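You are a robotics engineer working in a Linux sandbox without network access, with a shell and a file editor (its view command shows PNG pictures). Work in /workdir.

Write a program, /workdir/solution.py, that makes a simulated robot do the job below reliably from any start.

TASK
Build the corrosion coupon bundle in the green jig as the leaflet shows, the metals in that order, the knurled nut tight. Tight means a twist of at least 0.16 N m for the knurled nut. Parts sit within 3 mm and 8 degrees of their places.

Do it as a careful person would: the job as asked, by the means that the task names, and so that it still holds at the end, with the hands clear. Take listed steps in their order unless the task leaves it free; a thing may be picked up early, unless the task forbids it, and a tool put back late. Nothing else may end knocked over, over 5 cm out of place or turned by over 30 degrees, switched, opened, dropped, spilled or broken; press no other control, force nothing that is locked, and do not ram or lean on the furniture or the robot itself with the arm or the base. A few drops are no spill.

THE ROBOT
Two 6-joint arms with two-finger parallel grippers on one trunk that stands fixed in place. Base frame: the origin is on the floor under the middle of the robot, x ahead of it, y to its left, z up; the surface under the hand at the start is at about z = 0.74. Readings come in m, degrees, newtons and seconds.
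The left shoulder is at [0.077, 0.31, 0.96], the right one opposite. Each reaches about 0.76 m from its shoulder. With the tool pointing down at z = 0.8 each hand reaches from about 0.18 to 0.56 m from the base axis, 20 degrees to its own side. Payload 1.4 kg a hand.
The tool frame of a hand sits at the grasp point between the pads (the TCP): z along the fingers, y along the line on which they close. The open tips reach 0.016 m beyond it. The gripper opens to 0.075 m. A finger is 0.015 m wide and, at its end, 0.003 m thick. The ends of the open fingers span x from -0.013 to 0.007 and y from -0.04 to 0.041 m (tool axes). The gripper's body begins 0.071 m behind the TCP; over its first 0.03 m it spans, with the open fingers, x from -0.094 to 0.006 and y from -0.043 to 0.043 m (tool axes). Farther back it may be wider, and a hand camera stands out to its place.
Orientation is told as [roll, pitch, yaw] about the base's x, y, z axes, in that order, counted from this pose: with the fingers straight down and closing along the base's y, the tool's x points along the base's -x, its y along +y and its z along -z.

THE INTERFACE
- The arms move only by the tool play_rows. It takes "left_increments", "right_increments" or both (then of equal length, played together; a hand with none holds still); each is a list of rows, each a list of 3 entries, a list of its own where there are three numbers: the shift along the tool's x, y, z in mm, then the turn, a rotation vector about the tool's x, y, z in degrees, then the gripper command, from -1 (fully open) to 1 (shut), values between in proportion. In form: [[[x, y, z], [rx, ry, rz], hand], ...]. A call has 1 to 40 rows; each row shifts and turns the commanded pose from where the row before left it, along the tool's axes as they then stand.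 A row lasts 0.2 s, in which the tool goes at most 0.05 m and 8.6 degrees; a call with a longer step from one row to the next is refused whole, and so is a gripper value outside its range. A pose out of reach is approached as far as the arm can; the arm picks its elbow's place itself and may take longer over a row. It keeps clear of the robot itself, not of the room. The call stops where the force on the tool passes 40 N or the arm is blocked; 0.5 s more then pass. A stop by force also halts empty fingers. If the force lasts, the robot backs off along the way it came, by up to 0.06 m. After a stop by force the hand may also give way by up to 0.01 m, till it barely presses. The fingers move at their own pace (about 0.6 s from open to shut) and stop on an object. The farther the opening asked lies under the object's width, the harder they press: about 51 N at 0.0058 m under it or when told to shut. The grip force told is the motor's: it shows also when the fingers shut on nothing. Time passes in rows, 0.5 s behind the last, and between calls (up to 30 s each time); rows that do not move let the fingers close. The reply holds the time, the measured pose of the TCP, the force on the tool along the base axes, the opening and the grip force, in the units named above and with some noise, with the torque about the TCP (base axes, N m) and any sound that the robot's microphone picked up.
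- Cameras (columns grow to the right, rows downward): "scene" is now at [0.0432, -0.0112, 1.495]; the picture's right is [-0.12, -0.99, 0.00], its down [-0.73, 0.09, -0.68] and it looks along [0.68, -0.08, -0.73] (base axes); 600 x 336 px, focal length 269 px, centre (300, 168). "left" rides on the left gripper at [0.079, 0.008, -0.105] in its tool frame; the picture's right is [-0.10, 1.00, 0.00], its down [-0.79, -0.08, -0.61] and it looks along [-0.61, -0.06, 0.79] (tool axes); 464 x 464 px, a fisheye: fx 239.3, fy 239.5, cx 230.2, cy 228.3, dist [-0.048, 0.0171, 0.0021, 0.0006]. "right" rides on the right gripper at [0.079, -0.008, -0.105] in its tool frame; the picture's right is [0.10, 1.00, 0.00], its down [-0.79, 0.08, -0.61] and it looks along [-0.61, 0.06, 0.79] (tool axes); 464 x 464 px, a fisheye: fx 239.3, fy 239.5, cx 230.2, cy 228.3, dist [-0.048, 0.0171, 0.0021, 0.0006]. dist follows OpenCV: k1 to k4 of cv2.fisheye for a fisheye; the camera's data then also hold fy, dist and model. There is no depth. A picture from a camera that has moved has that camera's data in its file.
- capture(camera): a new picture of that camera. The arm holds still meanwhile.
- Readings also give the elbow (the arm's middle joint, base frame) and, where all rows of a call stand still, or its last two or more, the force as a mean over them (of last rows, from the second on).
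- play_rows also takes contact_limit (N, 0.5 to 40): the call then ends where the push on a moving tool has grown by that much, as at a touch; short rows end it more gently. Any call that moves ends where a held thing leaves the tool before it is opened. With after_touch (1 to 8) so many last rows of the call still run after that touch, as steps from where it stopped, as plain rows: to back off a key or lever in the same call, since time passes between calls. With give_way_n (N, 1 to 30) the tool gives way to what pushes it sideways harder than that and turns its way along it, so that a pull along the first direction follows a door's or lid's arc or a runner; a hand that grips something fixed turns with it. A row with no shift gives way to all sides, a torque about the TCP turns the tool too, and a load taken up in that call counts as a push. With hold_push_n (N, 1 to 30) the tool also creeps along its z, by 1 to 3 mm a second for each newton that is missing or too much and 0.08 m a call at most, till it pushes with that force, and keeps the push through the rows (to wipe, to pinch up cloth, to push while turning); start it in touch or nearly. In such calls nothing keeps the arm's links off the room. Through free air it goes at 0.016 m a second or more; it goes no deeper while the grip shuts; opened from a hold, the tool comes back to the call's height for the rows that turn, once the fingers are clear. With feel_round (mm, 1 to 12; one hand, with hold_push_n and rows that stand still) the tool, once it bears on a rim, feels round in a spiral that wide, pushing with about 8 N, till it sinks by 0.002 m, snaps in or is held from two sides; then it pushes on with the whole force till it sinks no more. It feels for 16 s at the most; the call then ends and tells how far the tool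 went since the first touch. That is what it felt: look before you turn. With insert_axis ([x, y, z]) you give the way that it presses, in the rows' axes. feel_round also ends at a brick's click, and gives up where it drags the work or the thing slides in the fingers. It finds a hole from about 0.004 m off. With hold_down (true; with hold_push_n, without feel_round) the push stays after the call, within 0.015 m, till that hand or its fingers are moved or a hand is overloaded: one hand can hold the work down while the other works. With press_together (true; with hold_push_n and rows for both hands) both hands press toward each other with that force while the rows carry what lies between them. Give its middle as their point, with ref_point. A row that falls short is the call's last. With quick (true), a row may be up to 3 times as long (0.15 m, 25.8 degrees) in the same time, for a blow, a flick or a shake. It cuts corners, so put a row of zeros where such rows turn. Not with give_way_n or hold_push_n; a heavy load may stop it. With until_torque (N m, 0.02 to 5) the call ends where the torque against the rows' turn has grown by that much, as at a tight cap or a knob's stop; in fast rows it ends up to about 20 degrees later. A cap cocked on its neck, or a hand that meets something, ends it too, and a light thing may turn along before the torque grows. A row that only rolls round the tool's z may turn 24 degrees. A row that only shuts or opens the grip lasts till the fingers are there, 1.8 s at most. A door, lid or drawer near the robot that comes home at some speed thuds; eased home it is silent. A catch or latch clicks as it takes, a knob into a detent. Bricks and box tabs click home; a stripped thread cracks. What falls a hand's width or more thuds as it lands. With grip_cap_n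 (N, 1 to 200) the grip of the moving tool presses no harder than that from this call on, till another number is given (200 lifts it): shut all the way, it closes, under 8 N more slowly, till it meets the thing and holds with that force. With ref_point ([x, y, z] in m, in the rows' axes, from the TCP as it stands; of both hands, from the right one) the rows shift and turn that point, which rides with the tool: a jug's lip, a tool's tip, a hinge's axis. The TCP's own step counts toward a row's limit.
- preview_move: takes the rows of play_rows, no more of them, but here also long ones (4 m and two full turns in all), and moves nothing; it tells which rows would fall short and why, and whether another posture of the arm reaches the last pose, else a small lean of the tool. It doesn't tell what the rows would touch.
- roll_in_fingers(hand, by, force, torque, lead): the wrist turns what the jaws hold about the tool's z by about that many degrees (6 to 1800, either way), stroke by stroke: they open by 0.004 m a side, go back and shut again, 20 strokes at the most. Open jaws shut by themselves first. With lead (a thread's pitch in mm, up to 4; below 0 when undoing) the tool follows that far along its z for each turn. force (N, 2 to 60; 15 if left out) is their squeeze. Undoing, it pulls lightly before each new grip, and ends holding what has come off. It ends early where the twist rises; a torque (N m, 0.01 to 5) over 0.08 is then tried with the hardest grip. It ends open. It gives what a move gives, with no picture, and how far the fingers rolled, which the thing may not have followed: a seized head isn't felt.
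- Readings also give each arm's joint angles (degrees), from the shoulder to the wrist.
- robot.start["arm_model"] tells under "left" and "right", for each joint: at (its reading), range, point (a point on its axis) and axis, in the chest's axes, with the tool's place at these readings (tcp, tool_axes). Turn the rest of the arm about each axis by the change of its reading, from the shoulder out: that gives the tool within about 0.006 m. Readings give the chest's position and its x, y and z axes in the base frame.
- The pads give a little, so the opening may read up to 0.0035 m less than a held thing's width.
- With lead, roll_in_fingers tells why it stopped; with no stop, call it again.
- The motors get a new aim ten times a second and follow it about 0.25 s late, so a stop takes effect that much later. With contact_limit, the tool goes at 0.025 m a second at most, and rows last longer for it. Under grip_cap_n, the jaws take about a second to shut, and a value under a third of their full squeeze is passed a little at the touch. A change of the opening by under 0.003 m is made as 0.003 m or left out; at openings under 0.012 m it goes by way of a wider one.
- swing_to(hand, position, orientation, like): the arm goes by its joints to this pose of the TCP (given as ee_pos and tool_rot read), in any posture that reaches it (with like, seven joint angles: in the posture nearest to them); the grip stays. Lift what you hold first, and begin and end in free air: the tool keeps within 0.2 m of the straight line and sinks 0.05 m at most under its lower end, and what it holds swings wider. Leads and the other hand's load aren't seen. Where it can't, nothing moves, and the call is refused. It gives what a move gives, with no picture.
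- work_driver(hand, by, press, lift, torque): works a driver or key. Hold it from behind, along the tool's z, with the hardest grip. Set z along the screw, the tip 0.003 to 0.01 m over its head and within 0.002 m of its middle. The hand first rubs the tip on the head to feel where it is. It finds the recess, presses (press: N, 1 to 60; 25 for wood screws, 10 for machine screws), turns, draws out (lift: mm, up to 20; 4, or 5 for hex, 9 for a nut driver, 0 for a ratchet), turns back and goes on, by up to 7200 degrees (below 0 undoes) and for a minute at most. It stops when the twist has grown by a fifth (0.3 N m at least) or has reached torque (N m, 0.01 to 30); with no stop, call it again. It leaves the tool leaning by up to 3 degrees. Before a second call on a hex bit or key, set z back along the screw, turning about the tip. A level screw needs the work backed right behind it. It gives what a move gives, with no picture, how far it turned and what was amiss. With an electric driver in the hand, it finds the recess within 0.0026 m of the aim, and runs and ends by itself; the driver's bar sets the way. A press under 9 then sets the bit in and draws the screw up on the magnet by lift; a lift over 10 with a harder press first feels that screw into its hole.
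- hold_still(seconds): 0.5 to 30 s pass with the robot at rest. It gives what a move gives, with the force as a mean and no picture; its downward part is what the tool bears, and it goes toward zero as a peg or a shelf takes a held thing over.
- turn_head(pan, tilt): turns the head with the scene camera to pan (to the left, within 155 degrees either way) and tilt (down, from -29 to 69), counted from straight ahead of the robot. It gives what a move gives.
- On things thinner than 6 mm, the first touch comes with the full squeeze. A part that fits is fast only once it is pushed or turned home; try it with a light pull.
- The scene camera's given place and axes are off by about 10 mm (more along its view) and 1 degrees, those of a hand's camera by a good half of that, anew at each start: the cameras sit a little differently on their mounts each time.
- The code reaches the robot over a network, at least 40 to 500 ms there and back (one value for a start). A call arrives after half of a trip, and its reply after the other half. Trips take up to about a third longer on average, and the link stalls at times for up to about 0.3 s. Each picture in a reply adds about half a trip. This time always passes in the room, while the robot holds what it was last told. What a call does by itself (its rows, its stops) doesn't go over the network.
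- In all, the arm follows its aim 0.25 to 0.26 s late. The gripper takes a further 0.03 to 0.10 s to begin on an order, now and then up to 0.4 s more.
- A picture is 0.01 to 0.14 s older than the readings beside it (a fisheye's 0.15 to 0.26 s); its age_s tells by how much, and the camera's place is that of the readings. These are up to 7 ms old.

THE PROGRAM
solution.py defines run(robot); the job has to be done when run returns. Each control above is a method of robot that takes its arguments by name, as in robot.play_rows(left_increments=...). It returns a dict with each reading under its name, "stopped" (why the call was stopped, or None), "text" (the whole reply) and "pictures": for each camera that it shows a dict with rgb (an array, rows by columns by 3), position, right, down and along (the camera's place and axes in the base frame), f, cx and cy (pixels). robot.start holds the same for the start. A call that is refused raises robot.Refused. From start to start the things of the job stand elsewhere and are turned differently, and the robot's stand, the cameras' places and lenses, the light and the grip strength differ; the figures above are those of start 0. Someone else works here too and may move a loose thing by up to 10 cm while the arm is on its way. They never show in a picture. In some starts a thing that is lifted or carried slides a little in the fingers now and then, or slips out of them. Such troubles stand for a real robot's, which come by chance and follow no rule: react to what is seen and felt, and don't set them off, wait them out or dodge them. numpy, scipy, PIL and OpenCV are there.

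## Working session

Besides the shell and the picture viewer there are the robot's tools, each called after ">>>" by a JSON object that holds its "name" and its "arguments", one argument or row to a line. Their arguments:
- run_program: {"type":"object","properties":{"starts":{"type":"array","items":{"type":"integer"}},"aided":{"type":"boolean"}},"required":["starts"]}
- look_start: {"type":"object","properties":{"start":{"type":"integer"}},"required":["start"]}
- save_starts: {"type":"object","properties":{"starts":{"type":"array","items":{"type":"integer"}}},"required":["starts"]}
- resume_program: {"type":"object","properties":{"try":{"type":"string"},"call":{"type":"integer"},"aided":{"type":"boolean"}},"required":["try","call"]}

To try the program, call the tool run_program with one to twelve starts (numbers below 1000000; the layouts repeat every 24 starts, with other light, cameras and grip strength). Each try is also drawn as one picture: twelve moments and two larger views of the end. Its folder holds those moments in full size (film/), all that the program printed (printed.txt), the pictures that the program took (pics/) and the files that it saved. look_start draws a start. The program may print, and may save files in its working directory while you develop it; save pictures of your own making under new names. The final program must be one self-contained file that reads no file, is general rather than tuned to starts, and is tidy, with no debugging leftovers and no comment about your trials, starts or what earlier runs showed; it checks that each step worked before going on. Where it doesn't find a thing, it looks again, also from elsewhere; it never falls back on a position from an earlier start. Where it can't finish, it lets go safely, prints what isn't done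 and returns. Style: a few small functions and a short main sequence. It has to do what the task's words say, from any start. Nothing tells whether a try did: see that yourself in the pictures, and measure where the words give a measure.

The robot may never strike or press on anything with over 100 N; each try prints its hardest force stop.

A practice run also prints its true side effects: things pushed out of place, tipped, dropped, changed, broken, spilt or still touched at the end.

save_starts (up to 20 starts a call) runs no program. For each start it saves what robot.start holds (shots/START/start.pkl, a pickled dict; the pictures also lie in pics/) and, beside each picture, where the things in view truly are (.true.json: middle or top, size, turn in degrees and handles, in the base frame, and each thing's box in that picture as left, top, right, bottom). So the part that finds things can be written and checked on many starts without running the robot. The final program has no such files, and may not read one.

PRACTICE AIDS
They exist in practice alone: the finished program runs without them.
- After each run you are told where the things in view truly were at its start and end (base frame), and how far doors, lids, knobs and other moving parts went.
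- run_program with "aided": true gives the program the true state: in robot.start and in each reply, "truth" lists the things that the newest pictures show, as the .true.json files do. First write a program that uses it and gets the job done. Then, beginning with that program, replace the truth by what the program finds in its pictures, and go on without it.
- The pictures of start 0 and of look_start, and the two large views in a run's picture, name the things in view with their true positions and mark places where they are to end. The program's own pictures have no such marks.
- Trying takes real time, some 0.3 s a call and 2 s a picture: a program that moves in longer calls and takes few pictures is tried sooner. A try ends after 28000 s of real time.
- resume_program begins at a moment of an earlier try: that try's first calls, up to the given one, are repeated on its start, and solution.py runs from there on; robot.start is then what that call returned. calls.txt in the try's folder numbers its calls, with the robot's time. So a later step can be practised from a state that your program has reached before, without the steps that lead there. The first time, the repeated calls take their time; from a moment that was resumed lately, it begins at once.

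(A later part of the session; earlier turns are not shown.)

```bash
cd /workdir && cat src/p5_task.py
```

```text
# ---------------------------------------------------------------- finding things

ORDER = ["copper", "lead", "brass", "iron", "aluminium"]
LOOKOUTS = [(0.43, 0.11, 0.17, -15, 0), (0.55, 0.10, 0.17, -15, 27), (0.57, 0.36, 0.17, 5, 25), (0.43, 0.42, 0.17, 10, 0)]
MORE_LOOKOUTS = [(0.33, 0.22, 0.16, -10, 0), (0.53, 0.02, 0.17, -45, 33), (0.63, 0.22, 0.16, 0, 42), (0.50, 0.26, 0.16, -30, 15),
                 (0.60, 0.48, 0.16, 25, 40), (0.36, 0.56, 0.16, 45, 10)]


def find_kit(robot, arms, kit):
    """Find the jig and racks with the head camera and make theirs the frame of both arms."""
    picture = robot.start["pictures"]["scene"]
    for pan in (0, -25, 25, None):
        view = View(picture)
        view.T[2, 3] -= TABLE_Z
        found = kit_in_scene(view, kit)
        if found is not None:
            for arm in arms:
                arm.chain.frame = inv(found) @ arm.chain.frame
            return
        if pan is not None:
            robot.turn_head(pan=pan, tilt=55)
            picture = robot.capture(camera="scene")["pictures"]["scene"]
    raise Trouble("the jig was not found")


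def use(arm, arms):
    """Send the other arm home, out of this one's way."""
    for other in arms:
        if other is not arm:
            other.go_home()
    return arm


def take_stock(view, kit):
    """Add the spacers and the nut in this view to the known loose parts."""
    for part in rings_in(view, Spacer, kit) + rings_in(view, Nut, kit):
        if all(np.linalg.norm((part.P - known.P)[:2, 3]) > 12 * MM for known in kit.loose):
            note("stock", part.name, part.P[:3, 3] / MM)  #DEV
            kit.loose.append(part)


def survey(arms, kit, lookouts):
    """Look the table over from these places with either hand, and yield the views."""
    for arm in arms:
        for lookout in lookouts:
            use(arm, arms).move(arm.over_table(*lookout))
            view = arm.look()
            take_stock(view, kit)
            yield view


def name_coupons(views):
    """Tell the metals on the pegs apart by their colours against the white rack."""
    colours = []
    for peg in COUPON_PEGS:
        metal = peg + np.array([(x, y, 3) for x in (-18, -10, 10, 18) for y in (-7, 0, 7)]) * MM
        rack = peg + np.array([(x, y, -10) for x in (-15, 0, 15) for y in (-29, 29)]) * MM
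        colours.append(np.median([np.subtract(*(np.median(np.log(view.sample(view.pixels(spots)) + 10), 0) for spots in (metal, rack)))
                                  for view in views if view.shows(view.pixels(metal)).all()], 0))
    red, green, blue = np.transpose(colours)
    note("colours", (red - green) * 100, (green - blue) * 100, green * 100)  #DEV
    left, coupons = list(range(5)), {}
    for name, mark in (("copper", red - green), ("brass", green - blue), ("iron", -green), ("lead", -green), ("aluminium", green)):
        best = max(left, key=lambda k: mark[k])
        left.remove(best)
        coupons[name] = Plate(COUPON_PEGS[best], np.pi / 2, name + " coupon")
    return coupons


def find_again(arm, kit, part):
    """Look at a part from close by and bring its pose up to date."""
    view, guesses = arm.look(), [part.P]
    if isinstance(part, Ring):
        guesses += [ring.P for ring in rings_in(view, type(part), kit, part.P[:3, 3], 0.1)
                    if np.linalg.norm((ring.P - part.P)[:2, 3]) < 15 * MM]
    spread = (2, 2, 1.5, 1, 1, 1) if isinstance(part, Ring) else (1.5, 1.5, 0.3, 3, 3, 40)
    P, share = max((part.fit(view, guess, spread) for guess in guesses), key=lambda fit: fit[1])
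    if share < 0.45:
        note("GONE", part.name, part.P[:3, 3] / MM, share)  #DEV
        raise Mislaid(f"the {part.name} has gone")
    if not isinstance(part, Rod):
        part.P = P


# ---------------------------------------------------------------- planning a grasp

TIP = np.array([6.5, 0, 14.6]) * MM
FINGER_ROOM = 5 * MM
STEEPEST = 33 * DEG


def grasp(part, place, yaw, lean):
    """The tool's pose for holding a part that is at this place."""
    R = tool_axes(yaw, lean)
    tips = max(part.tips, -place[2]) if part.tips else 0
    behind = part.behind - (0 if tips else lean / (10 * DEG) * MM)
    return pose(R, place + UP * tips - heading(yaw) * behind - R @ TIP)


def mouth(part):
    """Where a part's origin is as it begins to enter the pocket or to go over the rod."""
    return UP * (JIG_TOP if isinstance(part, Rod) else ROD_TOP)


def room(kit, part, T):
    """How far the opened hand at T stays from everything but this part."""
    points = apply(T, hand_points(part.span + 2 * FINGER_ROOM))
    behind = points[np.linalg.norm(points - T[:3, 3], axis=1) > 0.05]
    return min(kit.clearance(points, [part]), behind[:, 2].min() + 4 * MM)


def best_grasp(arm, kit, part, place, yaws, lean, over=0.0):
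    """Of these headings the one that suits the arm best, with its cost; the cost is infinite if none does."""
    best = (np.inf, None)
    offs = sorted((abs(wrap(yaw - arm.bearing(place))), wrap(yaw)) for yaw in yaws)
    for off, yaw in offs:
        cost = 0.08 * off / DEG
        T = grasp(part, place, yaw, lean)
        if cost < best[0] and off < 115 * DEG and arm.reaches(shifted(T, UP * over)):
            free = room(kit, part, T)
            best = min(best, (cost + 5 * max(0, 6 - free / MM) + (np.inf if free < 0 else 0), yaw), key=lambda b: b[0])
    return best


def headings(part):
    return yaw_of(part.P) + np.array([0, np.pi]) if isinstance(part, Plate) else np.arange(-180, 180, 15) * DEG


def plan_to_jig(arms, kit, part):
    """The best way for one arm to take a part and hold it over the jig: cost, arm, lean and the two headings."""
    best = (np.inf,)
    for lean in np.arange(6 * DEG, STEEPEST + 0.01, 3 * DEG):
        for arm in arms:
            if lean / DEG > best[0]:
                continue
            cost, yaw = best_grasp(arm, kit, part, part.P[:3, 3], headings(part), lean)
            if cost < np.inf:
                yaws = {Plate: [0], Rod: yaw - yaw_of(part.P) + np.arange(6) * np.pi / 3}.get(type(part), headings(part))
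                more, end_yaw = best_grasp(arm, kit, part, mouth(part) + UP * 0.003, yaws, lean, 0.015)
                best = min(best, (lean / DEG + cost + more, arm, lean, yaw, end_yaw), key=lambda b: b[0])
    return best


def plan_to_middle(arms, kit, part):
    """The best way to take up a part that cannot go straight to the jig: cost, arm, lean and heading."""
    best = (np.inf,)
    for lean in np.arange(6 * DEG, 53 * DEG, 3 * DEG):
        for arm in arms:
            if lean / DEG < best[0]:
                cost, yaw = best_grasp(arm, kit, part, part.P[:3, 3], headings(part), lean)
                best = min(best, (lean / DEG + cost, arm, lean, yaw), key=lambda b: b[0])
    return best


def free_middle(arm, kit):
    """A free place of the table that both arms reach."""
    grid = [apply(arm.chain.frame, [x, y, TABLE_Z]) * [1, 1, 0] for x in (0.36, 0.33, 0.39) for y in np.arange(-0.12, 0.13, 0.03)]
    return max(grid, key=lambda p: min(kit.clearance(p + [[0, 0, 0.005], [-0.06, 0, 0.03]]), 0.06) - 0.1 * np.linalg.norm(p - grid[4]))


# ---------------------------------------------------------------- handling

def pick_up(arm, kit, part, yaw, lean):
    def target():
        along = yaw - wrap(yaw - yaw_of(part.P), np.pi) if isinstance(part, Plate) else yaw
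        return grasp(part, part.P[:3, 3], along, lean)

    arm.opening = part.span + 2 * FINGER_ROOM
    arm.move(shifted(target(), UP * 0.05))
    find_again(arm, kit, part)
    over = UP * (min(part.height - part.tips, 0.013) + 0.003)
    for _ in range(4):
        arm.settle(shifted(target(), over))
        find_again(arm, kit, part)
        note("hover", gap(arm.T, shifted(target(), over)) / MM)  #DEV
        if np.linalg.norm((arm.T - target())[:2, 3]) < 2 * MM:
            break
    free_push, on_table = arm.push, part.P[2, 3] < 8 * MM and not isinstance(part, Rod)
    arm.shift(target()[:3, 3] - arm.T[:3, 3], 0.003)
    if on_table:
        arm.touch_down(0.012, free_push)
    arm.set_opening(0)
    note("gripped", round(arm.width / MM, 1), arm.push, apply(arm.T, TIP) / MM, part.P[:3, 3] / MM, round(lean / DEG))  #DEV
    if not arm.grips(part):
        arm.set_opening(part.span + 2 * FINGER_ROOM)
        arm.shift(UP * 0.04)
        raise Mislaid(f"the fingers missed the {part.name}")
    view = arm.look()
    P = upright(part.P[:3, 3], yaw if isinstance(part, Ring) else yaw_of(part.P))
    if on_table:
        P[2, 3] = apply(arm.T, TIP)[2]
    arm.held, arm.grip = part, inv(arm.T) @ P
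    arm.grip[1, 3] = 0
    check_hold(arm, view, 0.1 if isinstance(part, Rod) else 1)
    kit.loose.remove(part)
    kit.pegs = [peg for peg in kit.pegs if np.linalg.norm(peg - part.P[:3, 3]) > 0.01]
    arm.shift(UP * 0.025)


def check_hold(arm, view, play=1.0):
    """Measure how the held part lies in the fingers; returns its pose."""
    across = 1.5 if isinstance(arm.held, Rod) else 0.1
    P, share = arm.held.fit(view, arm.T @ arm.grip, np.array([1.5, across, 0.1, 10, 10, 20]) * play)
    arm.grip = inv(arm.T) @ P
    note("hold", round(share, 2), arm.grip[:3, 3] / MM, truth_of(arm, P))  #DEV
    return P


def let_go(arm, spare=FINGER_ROOM):
    part, arm.held = arm.held, None
    part.P = arm.T @ arm.grip
    arm.set_opening(part.span + 2 * spare)


def put_down(arm, kit):
    """Lay the held part on the table, to be taken up again with the fingers heading straight ahead."""
    part = arm.held
    T = grasp(part, free_middle(arm, kit), 0.0, np.arccos(-arm.grip[2, 2]))
    arm.move(shifted(T, UP * 0.03))
    arm.look()
    arm.settle(shifted(T, UP * 0.006))
    arm.touch_down(0.02, arm.push)
    let_go(arm)
    part.P = upright(part.P[:3, 3] * [1, 1, 0], yaw_of(part.P))
    kit.loose.append(part)
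    arm.shift(UP * 0.025)


def enter(arm, yaw):
    """Bring the held part some way into the pocket or onto the rod."""
    part, aim = arm.held, mouth(arm.held)
    turned = yaw + yaw_of(arm.T @ arm.grip) - yaw_of(arm.T @ pose(tool_axes(0, 0)))
    if not isinstance(part, Ring):
        turned -= wrap(turned, np.pi / 3 if isinstance(part, Rod) else np.pi)

    def hand_for(place):
        return upright(place, turned) @ inv(arm.grip)

    for attempt in range(9):
        if attempt % 3 == 0:
            arm.move(hand_for(mouth(part) + UP * 0.022), 0 if attempt else CRUISE + max(0, part.tips - 0.02))
            view = arm.look()
            check_hold(arm, view)
            if not isinstance(part, Rod):
                P, share = RodTip(aim).fit(view, upright(mouth(part)), (1.5, 1.5, 0.1, 10, 10, 1), (4, 2, 2))
                aim = P[:3, 3] if share > 0.68 else mouth(part)
        for _ in range(3):
            arm.settle(hand_for(aim + UP * 0.0035))
            P = check_hold(arm, arm.look())
            note("over", (P[:3, 3] - aim) / MM, turn_of(P[:3, :3] @ turn(-UP * turned)) / MM)  #DEV
            if np.linalg.norm(P[:2, 3] - aim[:2]) < 1.2 * MM:
                break
        free_push = arm.push
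        arm.shift(aim - UP * 0.002 - P[:3, 3], 0.002)
        for _ in range(6):
            depth = aim[2] - (arm.T @ arm.grip)[2, 3]
            if depth > 5.5 * MM or arm.touch_down(0.002, free_push):
                break
        P = arm.T @ arm.grip
        note("entered", attempt, (P[:3, 3] - aim) / MM, arm.push)  #DEV
        if aim[2] - P[2, 3] > 4 * MM:
            return
        view = arm.look()
        P = arm.T @ arm.grip
        arm.grip = inv(arm.T) @ shifted(P, UP * 0.6 * (aim[2] - 0.6 * MM - P[2, 3]))
        P = check_hold(arm, view)
        note("BLOCKED", (P[:3, 3] - aim) / MM)  #DEV
    raise Trouble(f"the {part.name} would not go in")


def seat_of(part, kit):
    return {Rod: POCKET_FLOOR, Nut: THREAD_START}.get(type(part), JIG_TOP + sum(below.height for below in kit.built[1:]))


def build_in(arm, kit, yaw):
    """Put the held part in its place in the bundle."""
    part, seat = arm.held, seat_of(arm.held, kit)
    enter(arm, yaw)
    T, down = arm.T, (arm.T @ arm.grip)[2, 3] - seat - 2 * MM
    fingers = apply(T, hand_points(part.span + 6 * MM))
    down = min([drop for drop in np.arange(0, down, 0.002) if kit.clearance(fingers - UP * drop, kit.built[:1]) < 2 * MM] + [down])
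    if down > MM:
        arm.shift(-UP * down, 0.004, contact_limit=8)
    note("lowered", (arm.T @ arm.grip)[:3, 3] / MM, round((T[2, 3] - down - arm.T[2, 3]) / MM, 1), round(seat / MM), arm.push)  #DEV
    let_go(arm, 3 * MM)
    arm.shift(UP * (ROD_TOP + 0.014 - apply(arm.T, TIP)[2]), 0.012, rest=2)
    view = arm.look()
    part.P, share = part.fit(view, upright(UP * seat, yaw_of(part.P)), (1, 1, 0.3, 5, 5, 50))
    note("SEATED", part.name, round(share, 2), truth_of(arm, part.P))  #DEV
    kit.built.append(part)


def candidates(arms, kit, wanted):
    """The loose parts that will do; if none is known, the table is searched."""
    def known():
        return [part for part in kit.loose if wanted in (part, type(part))]

    views = survey(arms, kit, LOOKOUTS), survey(arms, kit, MORE_LOOKOUTS)
    if not (known() or any(known() for round_ in views for _ in round_)):
        raise Trouble(f"no {wanted.name} was found")
    return known()


def fit_part(arms, kit, wanted):
    """Build in the wanted part, or of the wanted kind the one that is easiest to bring to the jig."""
    for _ in range(8):
        plans = [(plan_to_jig(arms, kit, part), part) for part in candidates(arms, kit, wanted)]
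        if min(plan[0] for plan, _ in plans) == np.inf:
            plans = [(plan_to_middle(arms, kit, part), part) for _, part in plans]
        plan, part = min(plans, key=lambda plan: plan[0][0])
        if plan[0] == np.inf:
            raise Trouble(f"the {part.name} is out of reach")
        cost, arm, lean, yaw, *end_yaw = plan
        note("PLAN" if end_yaw else "FERRY", part.name, part.P[:3, 3] / MM, arm.side, round(cost), np.degrees([lean, yaw, *end_yaw]))  #DEV
        try:
            pick_up(use(arm, arms), kit, part, yaw, lean)
            if end_yaw:
                return build_in(arm, kit, *end_yaw)
            put_down(arm, kit)
        except Mislaid:
            arm.held, arm.opening = None, part.span + 2 * FINGER_ROOM
            kit.loose = [other for other in kit.loose if other is not part]
            arm.shift(UP * max(0.01, 0.12 - arm.T[2, 3]), 0.02, rest=2)
            take_stock(arm.look(), kit)
    raise Trouble(f"the {wanted.name} could not be brought to the jig")
```

```bash
cd /workdir && cat src/p6_nut.py src/dev.py nonut.py build.py lib.py show.py mkres.py
```

```text
# ---------------------------------------------------------------- the nut

TWIST = 0.26


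class Stroke:
    """A clockwise turn of a hand about the rod, after a run-up. It learns how the joints lag along its way."""
    KNOTS = [2, 6, 10, 14, 18]

    def __init__(self, arms, nut):
        self.nut = nut
        for self.lean in np.arange(12, 31, 3) * DEG:
            ways = [(arm, [yaw for yaw in arm.bearing(0 * UP) + np.arange(-65, 66, 5) * DEG if arm.reaches(self.hand(yaw, 0.01))])
                    for arm in arms]
            self.arm, yaws = max(ways, key=lambda way: len(way[1]))
            if len(yaws) > 22:
                break
        if len(yaws) < 10:
            raise Trouble("no arm can turn the nut")
        self.yaws = np.linspace(yaws[-1], yaws[0], 19)
        self.lags, self.passes, self.idle_twists, self.at = np.zeros((5, 6)), np.zeros(5), [], 2
        note("stroke", self.arm.side, np.degrees([self.lean, yaws[-1], yaws[0]]))  #DEV

    def hand(self, yaw, rise):
        return grasp(self.nut, UP * (THREAD_START - self.lean / (12 * DEG) * MM + rise), yaw, self.lean)

    def joints(self, rise):
        """The joints along the stroke, and the commands for them on the way there and on the way back."""
        joints = [self.arm.home]
        for yaw in self.yaws[::-1]:
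            joints.append(self.arm.solve(self.hand(yaw, rise), joints[-1], MARGIN / 2)[0])
        joints = np.array(joints[:0:-1])
        slack = np.clip(np.gradient(joints, axis=0) / (0.3 * DEG), -1, 1) * FRICTION
        lags = np.transpose([np.interp(range(19), self.KNOTS, lag) for lag in self.lags.T])
        return joints, joints + slack - lags, joints - slack

    def go(self, knot, rise, learn=True, **options):
        """Go on to a knot, or back to the first; False if the robot broke the move off."""
        joints, forth, _ = self.joints(rise)
        aims = forth[self.at + 1:self.KNOTS[knot] + 1] if knot else [*self.joints(rise + 3 * MM)[2][self.at:0:-1], *forth[:3]]
        done = self.arm.play(list(aims), 0.02, **options)
        self.at = np.abs(joints - self.arm.q).sum(1).argmin()
        if done and learn:
            self.passes[knot] += 1
            self.lags[knot] += (self.arm.q - joints[self.KNOTS[knot]]) / min(self.passes[knot], 3)
        self.error = (self.arm.T - self.hand(self.yaws[self.KNOTS[knot]], rise))[:3, 3]
        note("knot", knot, done, self.error / MM, "twist", self.twist(), "push", self.arm.push, "width", round(self.arm.width / MM, 1))  #DEV
        return done

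    def twist(self):
        return self.arm.reply[self.arm.side + "_moment"][2]

    def rehearse(self):
        """Run through the stroke in free air, to learn its lags and the twist that the joints' friction feigns."""
        self.arm.opening = self.nut.span + 0.024
        self.arm.move(self.hand(self.yaws[2], 0.03))
        self.arm.look()
        for rise in (0.014, 0.007):
            for knot in range(5):
                self.go(knot, rise)
                self.idle_twists.append(self.twist())
                if knot % 2 == 0:
                    self.arm.look()

    def take_hold(self):
        """Go back and grip the nut; returns the rise at which the hand then bears down on it a little."""
        for _ in range(4):
            if self.go(0, 0) and np.abs(self.error).max() < 2 * MM:
                break
        self.arm.set_opening(0)
        if not self.arm.grips(self.nut):
            raise Trouble("the nut is not on the rod")
        return min(self.error[2], 0) - 1.5 * MM

    def tighten(self, rise):
        """Turn on in small steps till the twist is reached; returns the highest twist."""
        forth, idle, most = self.joints(rise)[1], np.mean(self.idle_twists[:2] + self.idle_twists[5:7]), 0.0
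        for k in np.arange(2.4, 7.3, 0.4):
            self.arm.play([np.array([np.interp(k, range(19), aim) for aim in forth.T])], rest=3)
            most, self.at = max(most, self.twist() - idle), int(k)
            note("tighten", round(k, 1), round(self.twist() - idle, 2), round(idle, 2), round(self.arm.width / MM, 1), self.arm.push)  #DEV
            if most > TWIST or not self.arm.grips(self.nut):
                break
        return most


def screw_down(arms, kit):
    """Turn the nut down stroke by stroke and tighten it."""
    nut = kit.built[-1]
    stroke = Stroke(arms, nut)
    arm = use(stroke.arm, arms)
    stroke.rehearse()
    seated, tries = False, 0
    for _ in range(60):
        rise, twist = stroke.take_hold(), 0.0
        if seated:
            twist = stroke.tighten(rise)
            seated = twist > 0.1
            tries += seated
        else:
            seated = not stroke.go(4, rise, False, until_torque=0.1)
        arm.set_opening(nut.span + 0.018)
        if twist > TWIST - 0.02 * (tries - 1) or tries == 4:
            break
    arm.shift(UP * 0.03, 0.01, rest=2)
    view = arm.look()
    P, share = nut.fit(view, upright(UP * NUT_SEAT), (1, 1, 1, 5, 5, 1))
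    note("NUT", twist, P[:3, 3] / MM, share, truth_of(arm, P))  #DEV
    P, share = kit.built[-2].fit(view, upright(kit.built[-2].P[2, 3] * UP), (1, 1, 1, 5, 5, 50))  #DEV
    note("TOP", P[:3, 3] / MM, yaw_of(P) / DEG, share)  #DEV
    if twist < 0.2:
        raise Trouble("the nut did not come tight")


# ---------------------------------------------------------------- the job

def prepare(robot, arms, kit):
    """Find the kit, calibrate the hands and take stock; returns the parts in the leaflet's order."""
    for arm in arms:
        arm.go_home()
    find_kit(robot, arms, kit)
    for arm in arms:
        for reach in (0.26, 0.3, 0.22):
            arm.move(arm.over_table(reach, 0.32, 0.13, 20, 0), 0.13)
            if arm.calibrate():
                break
        else:
            raise Trouble(f"the {arm.side} camera does not show the fingers")
    coupons = name_coupons(list(survey(arms, kit, LOOKOUTS)))
    rod, ends = Rod(ROD_STAND), [Plate(peg, np.pi / 2, "end plate") for peg in END_PLATE_PEGS]
    kit.loose += [rod, *ends, *coupons.values()]
    return [rod, ends[0], Spacer, *(part for metal in ORDER for part in (coupons[metal], Spacer)), ends[1], Nut]


def clear_hands(arms, kit):
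    """Put down what is still held and take both arms away."""
    for arm in arms:
        try:
            if arm.held:
                put_down(use(arm, arms), kit)
            arm.set_opening(max(arm.opening, min(arm.width + 0.012, WIDE)))
            arm.go_home()
        except Trouble as trouble:
            print("Hands not clear:", trouble)


def run(robot):
    kit = Kit()
    arms = [Arm(robot, side, kit) for side in ("left", "right")]
    try:
        steps = prepare(robot, arms, kit)
        for wanted in steps:
            checkpoint(arms, kit, steps, wanted)  #DEV
            fit_part(arms, kit, wanted)
        checkpoint(arms, kit, steps, None)  #DEV
        if not DEV_NUT: raise Trouble("dev stop")  #DEV
        screw_down(arms, kit)
        print("The bundle is built and the nut is tight.")
    except Trouble as trouble:
        note("TROUBLE", trouble)  #DEV
        print(f"Not done: {trouble}. Built in so far: {', '.join(part.name for part in kit.built) or 'nothing'}.")
    clear_hands(arms, kit)


import pickle, os, sys, time, traceback
np.set_printoptions(precision=1, suppress=True, linewidth=200)
LOG, KEPT, NOTES = [], [], []
DEV_NUT = True


def truth_of(arm, P):
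    things = LOG[-1][2].get("truth") or []
    if not things: return ""
    jig = JIG_TRUE
    for t in things:
        if t["name"] == "tie rod" and not JIG_TRUE and t["centre"][2] < 0.792: JIG_TRUE.extend([0.505, round((t["centre"][1] + 0.125) / 0.05) * 0.05, 0.74])
    if not JIG_TRUE: return ""
    t = min(things, key=lambda t: np.linalg.norm(np.array(t["centre"]) - jig - apply(P, UP * t["size"][2] / 2)))
    return "true-est %s %s tilt %s" % (t["name"][:5], (np.array(t["centre"]) - jig - apply(P, UP * t["size"][2] / 2)) / MM, t.get("tilt"))
JIG_TRUE = []


def note(*a):
    NOTES.append(f"[{len(LOG) - 1}] " + " ".join(str(x) for x in a))
    if os.environ.get("ECHO"):
        print(NOTES[-1])


def keep(arm, view, outline=None):
    n = len(LOG) - 1
    if arm is None:
        if KEPT: KEPT[-1]["outlines"].append(view.pixels(outline[:, 0]))
        return
    if not KEPT or KEPT[-1]["n"] != n:
        KEPT.append(dict(n=n, side=arm.side, q=arm.q.copy(), width=arm.width, mount=arm.mount.copy(), outlines=[], frame=arm.chain.frame))
    KEPT[-1].update(T=view.T.copy(), free=np.packbits(view.free))
    if outline is not None:
        KEPT[-1]["outlines"].append(view.pixels(outline[:, 0]))


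class Recorder:
    def __init__(s, robot):
        s.robot, s.start, s.Refused = robot, robot.start, robot.Refused
        LOG.append(("start", {}, robot.start))

    def __getattr__(s, name):
        def call(**k):
            r = getattr(s.robot, name)(**k)
            LOG.append((name, k, r))
            return r
        return call


def dump():
    pickle.dump((LOG, KEPT), open("log.pkl", "wb"))
    open("notes.txt", "w").write("\n".join(NOTES) + "\n")


def recorded(f):
    def run(robot):
        t = time.time()
        try:
            f(Recorder(robot))
        except Exception:
            note(traceback.format_exc())
            print(traceback.format_exc()[-900:])
        finally:
            dump()
            print("calls", len(LOG), "real s", round(time.time() - t), "cpu", round(time.process_time()))
    return run


def freeze(o, seen):
    if isinstance(o, (Arm, Chain, Errors, Kit, Part)):
        if id(o) not in seen:
            seen[id(o)] = None
            seen[id(o)] = (type(o).__name__, {k: freeze(v, seen) for k, v in o.__dict__.items() if k not in ("robot", "reply")})
        return {"__ref": id(o)}
    if isinstance(o, type): return {"__type": o.__name__}
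    if isinstance(o, list): return [freeze(x, seen) for x in o]
    return o


def checkpoint(*state):
    seen = {}
    root = freeze(list(state), seen)
    pickle.dump((root, seen), open(f"cp_{len(LOG) - 1}.pkl", "wb"))
    note("CHECKPOINT", round([l for l in LOG if "t" in l[2]][-1][2]["t"]))
    open("notes.txt", "w").write("\n".join(NOTES) + "\n")


def restore(path, robot):
    root, seen = pickle.load(open(path, "rb"))
    objs = {k: object.__new__(globals()[v[0]]) for k, v in seen.items()}
    def thaw(o):
        if isinstance(o, dict) and "__ref" in o: return objs[o["__ref"]]
        if isinstance(o, dict) and "__type" in o: return globals()[o["__type"]]
        if isinstance(o, list): return [thaw(x) for x in o]
        return o
    for k, v in seen.items():
        objs[k].__dict__.update({n: thaw(x) for n, x in v[1].items()})
        if isinstance(objs[k], Arm): objs[k].robot = robot
    return thaw(root)
DEV_NUT = False
import sys,glob,re
# build.py final | build.py dev [extra.py]
parts=''.join(open(f).read() for f in sorted(glob.glob('/workdir/src/p*.py')))
if sys.argv[1]=='final':
    parts=''.join(l for l in parts.splitlines(True) if '#DEV' not in l)
else:
    parts+=open('/workdir/src/dev.py').read()+''.join(open(f).read() for f in sys.argv[2:])+'\nrun = recorded(run)\n'
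open('/workdir/solution.py','w').write(parts)
compile(parts,'solution.py','exec'); print(len(parts.splitlines()),'lines')
import glob,pickle
exec(compile(''.join(open(f).read() for f in sorted(glob.glob('/workdir/src/p*.py')))+open('/workdir/src/dev.py').read(),'solution.py','exec'))
def load(run,start="*"):
    return pickle.load(open(glob.glob(f'/workdir/runs/{run:03d}_start{start}/log.pkl')[0],'rb'))
def kept_view(log,k):
    v=View(log[k['n']][2]['pictures'][k['side']]); v.bare=v.free.copy(); v.T=k['T']; v.free=np.unpackbits(k['free']).reshape(v.free.shape); return v
def render(v,outlines=(),box=(0,0,464,464),sc=1,text='',mask=False,gamma=1):
    im=(255*(v.rgb[...,::-1]/255)**gamma).astype(np.uint8).copy()
    if mask: im[v.free==0]=im[v.free==0]//2+np.array([60,0,0],np.uint8)
    M=np.array([[sc,0,-box[0]*sc],[0,sc,-box[1]*sc]],float)
    im=cv2.warpAffine(im,M,(int((box[2]-box[0])*sc),int((box[3]-box[1])*sc)),flags=cv2.INTER_CUBIC)
    for i,o in enumerate(outlines):
        for p in o:
            if np.abs(p).max()<3000: cv2.circle(im,tuple(int(x) for x in (p-box[:2])*sc*16),int(10+2*sc),[(0,0,255),(0,255,255),(255,0,255),(255,255,0)][i%4],-1,cv2.LINE_AA,4)
    cv2.putText(im,text,(4,14),0,0.5,(0,255,255),1)
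    return im
def sheet(ims,cols,out='/workdir/v/a.png'):
    ims=list(ims)
    while len(ims)%cols: ims.append(ims[0]*0)
    cv2.imwrite(out,np.vstack([np.hstack(ims[i:i+cols]) for i in range(0,len(ims),cols)]))
from lib import *
import sys
# show.py run first:last [cols scale box]
log,kept=load(*[int(x) for x in sys.argv[1].split('_')])
sel=sys.argv[2]
if ':' in sel:
    a,b=[int(x) for x in sel.split(':')]; ks=[k for k in kept if a<=k['n']<=b]
else: ks=[k for k in kept if k['n'] in [int(x) for x in sel.split(',')]]
cols=int(sys.argv[3]) if len(sys.argv)>3 else 4
sc=float(sys.argv[4]) if len(sys.argv)>4 else 1
box=[int(x) for x in sys.argv[5].split(',')] if len(sys.argv)>5 else (0,0,464,340)
raw=os.environ.get('RAW')
sheet([render(kept_view(log,k),[] if raw else k['outlines'],box,sc,str(k['n'])+k['side'][0],mask=bool(os.environ.get('MASK')),gamma=float(os.environ.get('G',1))) for k in ks],cols)
import sys,base64,glob,subprocess,pickle
# mkres.py extra.py  RUN_START:CALL ... ; embeds checkpoints, chosen by the robot's time
cps={}
for a in sys.argv[2:]:
    run,call=a.split(':'); r,s=run.split('_')
    d=f'runs/{int(r):03d}_start{s}'
    log=pickle.load(open(d+'/log.pkl','rb'))[0]
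    t=[l[2]['t'] for l in log[:int(call)+1] if 't' in l[2]][-1]
    cps[t]=base64.b64encode(open(f'{d}/cp_{call}.pkl','rb').read()).decode()
open('/tmp/cps.py','w').write('\nCPS=%r\n'%cps+'''
def resumed(robot):
    import base64
    r = robot.hold_still(seconds=0.5)
    t = min(CPS, key=lambda t: abs(t - r["t"]))
    open("cp_in.pkl", "wb").write(base64.b64decode(CPS[t]))
    state = restore("cp_in.pkl", robot)
    for arm in state[0]: arm.read(r)
    return state
''')
subprocess.run(['python','build.py','dev','/tmp/cps.py',sys.argv[1]])
```

>>> {"name": "run_program", "arguments": {
  "starts": [1,0,13,18,19,16,10,4,5,23,2,7],
  "aided": true
}}

```text
start 1: the program ran to its end; ended at 872 s after 484 calls; force stops 0; side effects: none; picture: runs/018_start1/film.png
truly, at the start (base frame, m): tie rod middle [0.511, -0.125, 0.79], turned -90.0 degrees; end plate middle [0.511, -0.185, 0.766], turned 0.0 degrees; copper coupon middle [0.511, 0.235, 0.766], turned 0.0 degrees; spacer middle [0.521, -0.468, 0.744], turned 165.0 degrees; lead coupon middle [0.511, 0.119, 0.766], turned 0.0 degrees; spacer middle [0.427, -0.085, 0.744], turned 135.0 degrees; brass coupon middle [0.511, 0.351, 0.766], turned 0.0 degrees; iron coupon middle [0.511, 0.177, 0.766], turned 0.0 degrees; spacer middle [0.41, 0.012, 0.744], turned 55.0 degrees; aluminium coupon middle [0.511, 0.293, 0.766], turned 0.0 degrees; end plate middle [0.511, -0.243, 0.766], turned 0.0 degrees; knurled nut middle [0.398, -0.284, 0.746], turned -117.0 degrees
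truly, at the end (base frame, m): end plate middle [0.505, 0.0, 0.762], turned -91.0 degrees; copper coupon middle [0.505, 0.0, 0.773], turned 89.0 degrees; lead coupon middle [0.505, 0.0, 0.784], turned 88.0 degrees; brass coupon middle [0.505, 0.0, 0.795], turned -92.0 degrees; iron coupon middle [0.505, 0.0, 0.806], turned 89.0 degrees; aluminium coupon middle [0.505, 0.0, 0.817], turned -91.0 degrees; spacer middle [0.505, 0.001, 0.823], turned 81.0 degrees; end plate middle [0.505, 0.0, 0.828], turned -92.0 degrees; knurled nut middle [0.505, 0.0, 0.843], turned -85.0 degrees
Not done: dev stop. Built in so far: tie rod, end plate, spacer, copper coupon, spacer, lead coupon, spacer, brass coupon, spacer, iron coupon, spacer, aluminium coupon, spacer, end plate, knurled nut.
calls 485 real s 1551 cpu 107

start 0: the program ran to its end; ended at 926 s after 455 calls; force stops 0; side effects: none; picture: runs/018_start0/film.png
truly, at the start (base frame, m): tie rod middle [0.511, -0.175, 0.79], turned -90.0 degrees; end plate middle [0.511, -0.235, 0.766], turned 0.0 degrees; copper coupon middle [0.511, 0.185, 0.766], turned 0.0 degrees; spacer middle [0.444, -0.38, 0.744], turned -129.0 degrees; lead coupon middle [0.511, 0.069, 0.766], turned 0.0 degrees; spacer middle [0.42, -0.276, 0.744], turned -74.0 degrees; brass coupon middle [0.511, 0.301, 0.766], turned 0.0 degrees; iron coupon middle [0.511, 0.127, 0.766], turned 0.0 degrees; spacer middle [0.409, -0.002, 0.744], turned -167.0 degrees; aluminium coupon middle [0.511, 0.243, 0.766], turned 0.0 degrees; end plate middle [0.511, -0.293, 0.766], turned 0.0 degrees; knurled nut middle [0.591, -0.136, 0.746], turned -152.0 degrees
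truly, at the end (base frame, m): tie rod middle [0.505, -0.05, 0.795], turned -88.0 degrees; end plate middle [0.505, -0.05, 0.762], turned -90.0 degrees; copper coupon middle [0.505, -0.05, 0.773], turned 90.0 degrees; lead coupon middle [0.505, -0.05, 0.784], turned 89.0 degrees; brass coupon middle [0.505, -0.05, 0.795], turned 88.0 degrees; spacer middle [0.505, -0.05, 0.811], turned -159.0 degrees; iron coupon middle [0.505, -0.05, 0.806], turned 89.0 degrees; aluminium coupon middle [0.505, -0.05, 0.817], turned 89.0 degrees; end plate middle [0.505, -0.05, 0.828], turned 88.0 degrees; knurled nut middle [0.505, -0.05, 0.843], turned -131.0 degrees
Not done: dev stop. Built in so far: tie rod, end plate, spacer, copper coupon, spacer, lead coupon, spacer, brass coupon, spacer, iron coupon, spacer, aluminium coupon, spacer, end plate, knurled nut.
calls 456 real s 1606 cpu 97

start 13: the program ran to its end; ended at 1085 s after 573 calls; force stops 1, the hardest at 40 N; side effects: none; picture: runs/018_start13/film.png
truly, at the start (base frame, m): tie rod middle [0.511, -0.225, 0.79], turned -90.0 degrees; end plate middle [0.511, -0.285, 0.766], turned 0.0 degrees; copper coupon middle [0.511, 0.135, 0.766], turned 0.0 degrees; lead coupon middle [0.511, 0.019, 0.766], turned 0.0 degrees; spacer middle [0.444, -0.156, 0.744], turned 104.0 degrees; brass coupon middle [0.511, 0.251, 0.766], turned 0.0 degrees; spacer middle [0.316, 0.19, 0.744], turned -173.0 degrees; iron coupon middle [0.511, 0.077, 0.766], turned 0.0 degrees; spacer middle [0.421, 0.267, 0.744], turned 157.0 degrees; aluminium coupon middle [0.511, 0.193, 0.766], turned 0.0 degrees; end plate middle [0.511, -0.343, 0.766], turned 0.0 degrees; knurled nut middle [0.779,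 -0.332, 0.746], turned -2.0 degrees
truly, at the end (base frame, m): end plate middle [0.505, -0.1, 0.762], turned -90.0 degrees; copper coupon middle [0.505, -0.1, 0.773], turned 89.0 degrees; lead coupon middle [0.505, -0.1, 0.784], turned -92.0 degrees; brass coupon middle [0.505, -0.1, 0.795], turned 88.0 degrees; iron coupon middle [0.505, -0.1, 0.806], turned -91.0 degrees; aluminium coupon middle [0.505, -0.1, 0.817], turned 90.0 degrees; end plate middle [0.511, -0.343, 0.766], turned 0.0 degrees; knurled nut middle [0.779, -0.332, 0.746], turned -2.0 degrees
Not done: the spacer could not be brought to the jig. Built in so far: tie rod, end plate, spacer, copper coupon, spacer, lead coupon, spacer, brass coupon, spacer, iron coupon, spacer, aluminium coupon.
calls 574 real s 1598 cpu 97

start 18: the program ran to its end; ended at 1053 s after 457 calls; force stops 0; side effects: none; picture: runs/018_start18/film.png
truly, at the start (base frame, m): tie rod middle [0.511, -0.225, 0.79], turned -90.0 degrees; end plate middle [0.511, -0.285, 0.766], turned 0.0 degrees; spacer middle [0.374, -0.198, 0.744], turned -134.0 degrees; copper coupon middle [0.511, 0.135, 0.766], turned 0.0 degrees; spacer middle [0.456, -0.041, 0.744], turned -50.0 degrees; lead coupon middle [0.511, 0.019, 0.766], turned 0.0 degrees; brass coupon middle [0.511, 0.251, 0.766], turned 0.0 degrees; spacer middle [0.41, 0.173, 0.744], turned -11.0 degrees; iron coupon middle [0.511, 0.077, 0.766], turned 0.0 degrees; aluminium coupon middle [0.511, 0.193, 0.766], turned 0.0 degrees; end plate middle [0.511, -0.343, 0.766], turned 0.0 degrees; knurled nut middle [0.362, -0.292, 0.746], turned -27.0 degrees
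truly, at the end (base frame, m): tie rod middle [0.505, -0.1, 0.795], turned -150.0 degrees; end plate middle [0.505, -0.1, 0.762], turned 89.0 degrees; copper coupon middle [0.505, -0.1, 0.773], turned 90.0 degrees; spacer middle [0.456, -0.041, 0.744], turned -50.0 degrees; lead coupon middle [0.505, -0.1, 0.784], turned 89.0 degrees; brass coupon middle [0.505, -0.1, 0.795], turned 90.0 degrees; iron coupon middle [0.402, 0.011, 0.742], turned 91.0 degrees; aluminium coupon middle [0.511, 0.193, 0.766], turned 0.0 degrees; end plate middle [0.511, -0.343, 0.766], turned 0.0 degrees; knurled nut middle [0.362, -0.292, 0.746], turned -27.0 degrees
Not done: no iron coupon was found. Built in so far: tie rod, end plate, spacer, copper coupon, spacer, lead coupon, spacer, brass coupon, spacer.
calls 458 real s 1391 cpu 256

start 19: the program ran to its end; ended at 334 s after 175 calls; force stops 0; side effects: none; picture: runs/018_start19/film.png
truly, at the start (base frame, m): tie rod middle [0.511, -0.275, 0.79], turned -90.0 degrees; end plate middle [0.511, -0.335, 0.766], turned 0.0 degrees; copper coupon middle [0.511, 0.085, 0.766], turned 0.0 degrees; lead coupon middle [0.511, -0.031, 0.766], turned 0.0 degrees; spacer middle [0.469, -0.082, 0.744], turned 55.0 degrees; brass coupon middle [0.511, 0.201, 0.766], turned 0.0 degrees; iron coupon middle [0.511, 0.027, 0.766], turned 0.0 degrees; spacer middle [0.406, -0.103, 0.744], turned 44.0 degrees; aluminium coupon middle [0.511, 0.143, 0.766], turned 0.0 degrees; spacer middle [0.373, 0.22, 0.744], turned -78.0 degrees; end plate middle [0.511, -0.393, 0.766], turned 0.0 degrees; knurled nut middle [0.631, -0.273, 0.746], turned 42.0 degrees
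truly, at the end (base frame, m): tie rod middle [0.505, -0.15, 0.795], turned -90.0 degrees; end plate middle [0.505, -0.15, 0.762], turned 91.0 degrees; copper coupon middle [0.35, 0.005, 0.742], turned 90.0 degrees; lead coupon middle [0.511, -0.031, 0.766], turned 0.0 degrees; brass coupon middle [0.511, 0.201, 0.766], turned 0.0 degrees; iron coupon middle [0.511, 0.027, 0.766], turned 0.0 degrees; aluminium coupon middle [0.511, 0.143, 0.766], turned 0.0 degrees; spacer middle [0.373, 0.22, 0.744], turned -78.0 degrees; end plate middle [0.511, -0.393, 0.766], turned 0.0 degrees; knurled nut middle [0.631, -0.273, 0.746], turned 42.0 degrees
Not done: no copper coupon was found. Built in so far: tie rod, end plate, spacer.
calls 176 real s 359 cpu 43

start 16: the program ran to its end; ended at 975 s after 460 calls; force stops 0; side effects: none; picture: runs/018_start16/film.png
truly, at the start (base frame, m): tie rod middle [0.511, -0.125, 0.79], turned -90.0 degrees; end plate middle [0.511, -0.185, 0.766], turned 0.0 degrees; spacer middle [0.462, -0.318, 0.744], turned 4.0 degrees; copper coupon middle [0.511, 0.235, 0.766], turned 0.0 degrees; spacer middle [0.548, -0.376, 0.744], turned -88.0 degrees; lead coupon middle [0.511, 0.119, 0.766], turned 0.0 degrees; spacer middle [0.508, -0.439, 0.744], turned 11.0 degrees; brass coupon middle [0.511, 0.351, 0.766], turned 0.0 degrees; iron coupon middle [0.511, 0.177, 0.766], turned 0.0 degrees; spacer middle [0.431, 0.047, 0.744], turned -123.0 degrees; aluminium coupon middle [0.511, 0.293, 0.766], turned 0.0 degrees; end plate middle [0.511, -0.243, 0.766], turned 0.0 degrees; knurled nut middle [0.721, -0.224, 0.746], turned 126.0 degrees
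truly, at the end (base frame, m): tie rod middle [0.505, 0.0, 0.795], turned -89.0 degrees; end plate middle [0.505, 0.0, 0.762], turned -89.0 degrees; copper coupon middle [0.505, 0.0, 0.773], turned 90.0 degrees; lead coupon middle [0.505, 0.0, 0.784], turned 90.0 degrees; brass coupon middle [0.505, 0.0, 0.795], turned -90.0 degrees; spacer middle [0.505, 0.0, 0.823], turned -136.0 degrees; iron coupon middle [0.504, 0.0, 0.806], turned 93.0 degrees; aluminium coupon middle [0.504, 0.0, 0.817], turned 94.0 degrees; end plate middle [0.504, 0.0, 0.828], turned -87.0 degrees; knurled nut middle [0.505, 0.0, 0.843], turned 111.0 degrees
Not done: dev stop. Built in so far: tie rod, end plate, spacer, copper coupon, spacer, lead coupon, spacer, brass coupon, spacer, iron coupon, spacer, aluminium coupon, spacer, end plate, knurled nut.
calls 461 real s 1574 cpu 95

start 10: the program ran to its end; ended at 641 s after 330 calls; force stops 0; side effects: none; picture: runs/018_start10/film.png
truly, at the start (base frame, m): tie rod middle [0.511, -0.125, 0.79], turned -90.0 degrees; end plate middle [0.511, -0.185, 0.766], turned 0.0 degrees; copper coupon middle [0.511, 0.235, 0.766], turned 0.0 degrees; lead coupon middle [0.511, 0.119, 0.766], turned 0.0 degrees; brass coupon middle [0.511, 0.351, 0.766], turned 0.0 degrees; iron coupon middle [0.511, 0.177, 0.766], turned 0.0 degrees; spacer middle [0.456, 0.437, 0.744], turned -172.0 degrees; aluminium coupon middle [0.511, 0.293, 0.766], turned 0.0 degrees; spacer middle [0.414, 0.1, 0.744], turned -60.0 degrees; end plate middle [0.511, -0.243, 0.766], turned 0.0 degrees; knurled nut middle [0.665, -0.093, 0.746], turned 21.0 degrees
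truly, at the end (base frame, m): tie rod middle [0.505, 0.0, 0.795], turned -90.0 degrees; end plate middle [0.505, 0.0, 0.762], turned -90.0 degrees; copper coupon middle [0.505, 0.0, 0.773], turned 90.0 degrees; lead coupon middle [0.505, 0.0, 0.784], turned 90.0 degrees; brass coupon middle [0.505, 0.0, 0.795], turned -90.0 degrees; iron coupon middle [0.468, 0.18, 0.756], turned -10.0 degrees; aluminium coupon middle [0.511, 0.293, 0.766], turned 0.0 degrees; end plate middle [0.511, -0.243, 0.766], turned 0.0 degrees; knurled nut middle [0.665, -0.093, 0.746], turned 21.0 degrees
Not done: no iron coupon was found. Built in so far: tie rod, end plate, spacer, copper coupon, spacer, lead coupon, spacer, brass coupon, spacer.
calls 331 real s 853 cpu 86

start 4: the program ran to its end; ended at 795 s after 441 calls; force stops 0; side effects: none; picture: runs/018_start4/film.png
truly, at the start (base frame, m): tie rod middle [0.511, -0.075, 0.79], turned -90.0 degrees; end plate middle [0.511, -0.135, 0.766], turned 0.0 degrees; copper coupon middle [0.511, 0.285, 0.766], turned 0.0 degrees; spacer middle [0.428, 0.1, 0.744], turned -83.0 degrees; lead coupon middle [0.511, 0.169, 0.766], turned 0.0 degrees; spacer middle [0.413, -0.262, 0.744], turned 125.0 degrees; brass coupon middle [0.511, 0.401, 0.766], turned 0.0 degrees; iron coupon middle [0.511, 0.227, 0.766], turned 0.0 degrees; spacer middle [0.425, 0.329, 0.744], turned -1.0 degrees; aluminium coupon middle [0.511, 0.343, 0.766], turned 0.0 degrees; end plate middle [0.511, -0.193, 0.766], turned 0.0 degrees; knurled nut middle [0.572, -0.011, 0.746], turned -122.0 degrees
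truly, at the end (base frame, m): tie rod middle [0.505, 0.05, 0.795], turned -90.0 degrees; end plate middle [0.505, 0.05, 0.762], turned -91.0 degrees; copper coupon middle [0.505, 0.05, 0.773], turned 89.0 degrees; lead coupon middle [0.506, 0.05, 0.784], turned 89.0 degrees; brass coupon middle [0.506, 0.05, 0.795], turned -91.0 degrees; iron coupon middle [0.505, 0.05, 0.806], turned 91.0 degrees; aluminium coupon middle [0.505, 0.05, 0.817], turned -89.0 degrees; spacer middle [0.505, 0.051, 0.823], turned 132.0 degrees; end plate middle [0.505, 0.05, 0.828], turned -91.0 degrees; knurled nut middle [0.505, 0.05, 0.843], turned -153.0 degrees
Not done: dev stop. Built in so far: tie rod, end plate, spacer, copper coupon, spacer, lead coupon, spacer, brass coupon, spacer, iron coupon, spacer, aluminium coupon, spacer, end plate, knurled nut.
calls 442 real s 1287 cpu 98

start 5: the program ran to its end; ended at 446 s after 241 calls; force stops 0; side effects: none; picture: runs/018_start5/film.png
truly, at the start (base frame, m): tie rod middle [0.511, -0.225, 0.79], turned -90.0 degrees; end plate middle [0.511, -0.285, 0.766], turned 0.0 degrees; copper coupon middle [0.511, 0.135, 0.766], turned 0.0 degrees; spacer middle [0.496, -0.428, 0.744], turned 36.0 degrees; lead coupon middle [0.511, 0.019, 0.766], turned 0.0 degrees; brass coupon middle [0.511, 0.251, 0.766], turned 0.0 degrees; spacer middle [0.393, -0.082, 0.744], turned -38.0 degrees; iron coupon middle [0.511, 0.077, 0.766], turned 0.0 degrees; spacer middle [0.37, 0.069, 0.744], turned 153.0 degrees; aluminium coupon middle [0.511, 0.193, 0.766], turned 0.0 degrees; end plate middle [0.511, -0.343, 0.766], turned 0.0 degrees; knurled nut middle [0.525, -0.491, 0.746], turned 94.0 degrees
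truly, at the end (base frame, m): tie rod middle [0.505, -0.1, 0.795], turned -90.0 degrees; end plate middle [0.505, -0.1, 0.762], turned -90.0 degrees; copper coupon middle [0.505, -0.1, 0.773], turned 90.0 degrees; lead coupon middle [0.351, 0.062, 0.742], turned 32.0 degrees; brass coupon middle [0.511, 0.251, 0.766], turned 0.0 degrees; spacer middle [0.393, -0.082, 0.744], turned -38.0 degrees; iron coupon middle [0.511, 0.077, 0.766], turned 0.0 degrees; aluminium coupon middle [0.511, 0.193, 0.766], turned 0.0 degrees; end plate middle [0.511, -0.343, 0.766], turned 0.0 degrees; knurled nut middle [0.525, -0.491, 0.746], turned 94.0 degrees
Not done: no lead coupon was found. Built in so far: tie rod, end plate, spacer, copper coupon, spacer.
calls 242 real s 487 cpu 45

start 23: the program ran to its end; ended at 174 s after 88 calls; force stops 0; side effects: none; picture: runs/018_start23/film.png
truly, at the start (base frame, m): tie rod middle [0.511, -0.275, 0.79], turned -90.0 degrees; end plate middle [0.511, -0.335, 0.766], turned 0.0 degrees; spacer middle [0.433, -0.423, 0.744], turned 92.0 degrees; copper coupon middle [0.511, 0.085, 0.766], turned 0.0 degrees; lead coupon middle [0.511, -0.031, 0.766], turned 0.0 degrees; brass coupon middle [0.511, 0.201, 0.766], turned 0.0 degrees; iron coupon middle [0.511, 0.027, 0.766], turned 0.0 degrees; spacer middle [0.337, -0.067, 0.744], turned 178.0 degrees; aluminium coupon middle [0.511, 0.143, 0.766], turned 0.0 degrees; end plate middle [0.511, -0.393, 0.766], turned 0.0 degrees; knurled nut middle [0.44, -0.577, 0.746], turned 20.0 degrees
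truly, at the end (base frame, m): tie rod middle [0.428, -0.24, 0.745], turned 147.0 degrees; end plate middle [0.511, -0.335, 0.766], turned 0.0 degrees; copper coupon middle [0.511, 0.085, 0.766], turned 0.0 degrees; lead coupon middle [0.511, -0.031, 0.766], turned 0.0 degrees; brass coupon middle [0.511, 0.201, 0.766], turned 0.0 degrees; iron coupon middle [0.511, 0.027, 0.766], turned 0.0 degrees; spacer middle [0.337, -0.067, 0.744], turned 178.0 degrees; aluminium coupon middle [0.511, 0.143, 0.766], turned 0.0 degrees; end plate middle [0.511, -0.393, 0.766], turned 0.0 degrees; knurled nut middle [0.44, -0.577, 0.746], turned 20.0 degrees
Not done: no tie rod was found. Built in so far: nothing.
calls 89 real s 158 cpu 17

start 2: the program ran to its end; ended at 734 s after 407 calls; force stops 0; side effects: none; picture: runs/018_start2/film.png
truly, at the start (base frame, m): tie rod middle [0.511, -0.125, 0.79], turned -90.0 degrees; end plate middle [0.511, -0.185, 0.766], turned 0.0 degrees; copper coupon middle [0.511, 0.235, 0.766], turned 0.0 degrees; lead coupon middle [0.511, 0.119, 0.766], turned 0.0 degrees; brass coupon middle [0.511, 0.351, 0.766], turned 0.0 degrees; spacer middle [0.341, 0.343, 0.744], turned 20.0 degrees; iron coupon middle [0.511, 0.177, 0.766], turned 0.0 degrees; spacer middle [0.351, 0.106, 0.744], turned -114.0 degrees; aluminium coupon middle [0.511, 0.293, 0.766], turned 0.0 degrees; spacer middle [0.518, 0.469, 0.744], turned -106.0 degrees; end plate middle [0.511, -0.243, 0.766], turned 0.0 degrees; knurled nut middle [0.378, -0.162, 0.746], turned 164.0 degrees
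truly, at the end (base frame, m): end plate middle [0.505, 0.0, 0.762], turned -89.0 degrees; copper coupon middle [0.505, -0.001, 0.773], turned 90.0 degrees; lead coupon middle [0.505, -0.001, 0.784], turned 88.0 degrees; brass coupon middle [0.505, -0.001, 0.795], turned -90.0 degrees; iron coupon middle [0.505, 0.0, 0.806], turned 89.0 degrees; aluminium coupon middle [0.505, -0.001, 0.817], turned -91.0 degrees; end plate middle [0.506, 0.0, 0.828], turned -93.0 degrees; knurled nut middle [0.505, 0.0, 0.843], turned -167.0 degrees
Not done: dev stop. Built in so far: tie rod, end plate, spacer, copper coupon, spacer, lead coupon, spacer, brass coupon, spacer, iron coupon, spacer, aluminium coupon, spacer, end plate, knurled nut.
calls 408 real s 1204 cpu 79

start 7: the program ran to its end; ended at 701 s after 400 calls; force stops 0; side effects: none; picture: runs/018_start7/film.png
truly, at the start (base frame, m): tie rod middle [0.511, -0.175, 0.79], turned -90.0 degrees; end plate middle [0.511, -0.235, 0.766], turned 0.0 degrees; spacer middle [0.389, -0.443, 0.744], turned -91.0 degrees; copper coupon middle [0.511, 0.185, 0.766], turned 0.0 degrees; lead coupon middle [0.511, 0.069, 0.766], turned 0.0 degrees; brass coupon middle [0.511, 0.301, 0.766], turned 0.0 degrees; spacer middle [0.596, 0.314, 0.744], turned 60.0 degrees; iron coupon middle [0.511, 0.127, 0.766], turned 0.0 degrees; spacer middle [0.399, -0.111, 0.744], turned 117.0 degrees; aluminium coupon middle [0.511, 0.243, 0.766], turned 0.0 degrees; spacer middle [0.327, 0.145, 0.744], turned -141.0 degrees; end plate middle [0.511, -0.293, 0.766], turned 0.0 degrees; knurled nut middle [0.613, -0.146, 0.746], turned -19.0 degrees
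truly, at the end (base frame, m): tie rod middle [0.505, -0.05, 0.795], turned -90.0 degrees; end plate middle [0.505, -0.05, 0.762], turned -90.0 degrees; copper coupon middle [0.505, -0.05, 0.773], turned 90.0 degrees; lead coupon middle [0.505, -0.05, 0.784], turned 89.0 degrees; brass coupon middle [0.505, -0.05, 0.795], turned 89.0 degrees; iron coupon middle [0.506, -0.05, 0.806], turned 89.0 degrees; aluminium coupon middle [0.505, -0.05, 0.817], turned 88.0 degrees; end plate middle [0.505, -0.049, 0.828], turned -90.0 degrees; knurled nut middle [0.505, -0.05, 0.843], turned 5.0 degrees
Not done: dev stop. Built in so far: tie rod, end plate, spacer, copper coupon, spacer, lead coupon, spacer, brass coupon, spacer, iron coupon, spacer, aluminium coupon, spacer, end plate, knurled nut.
calls 401 real s 1205 cpu 70
```

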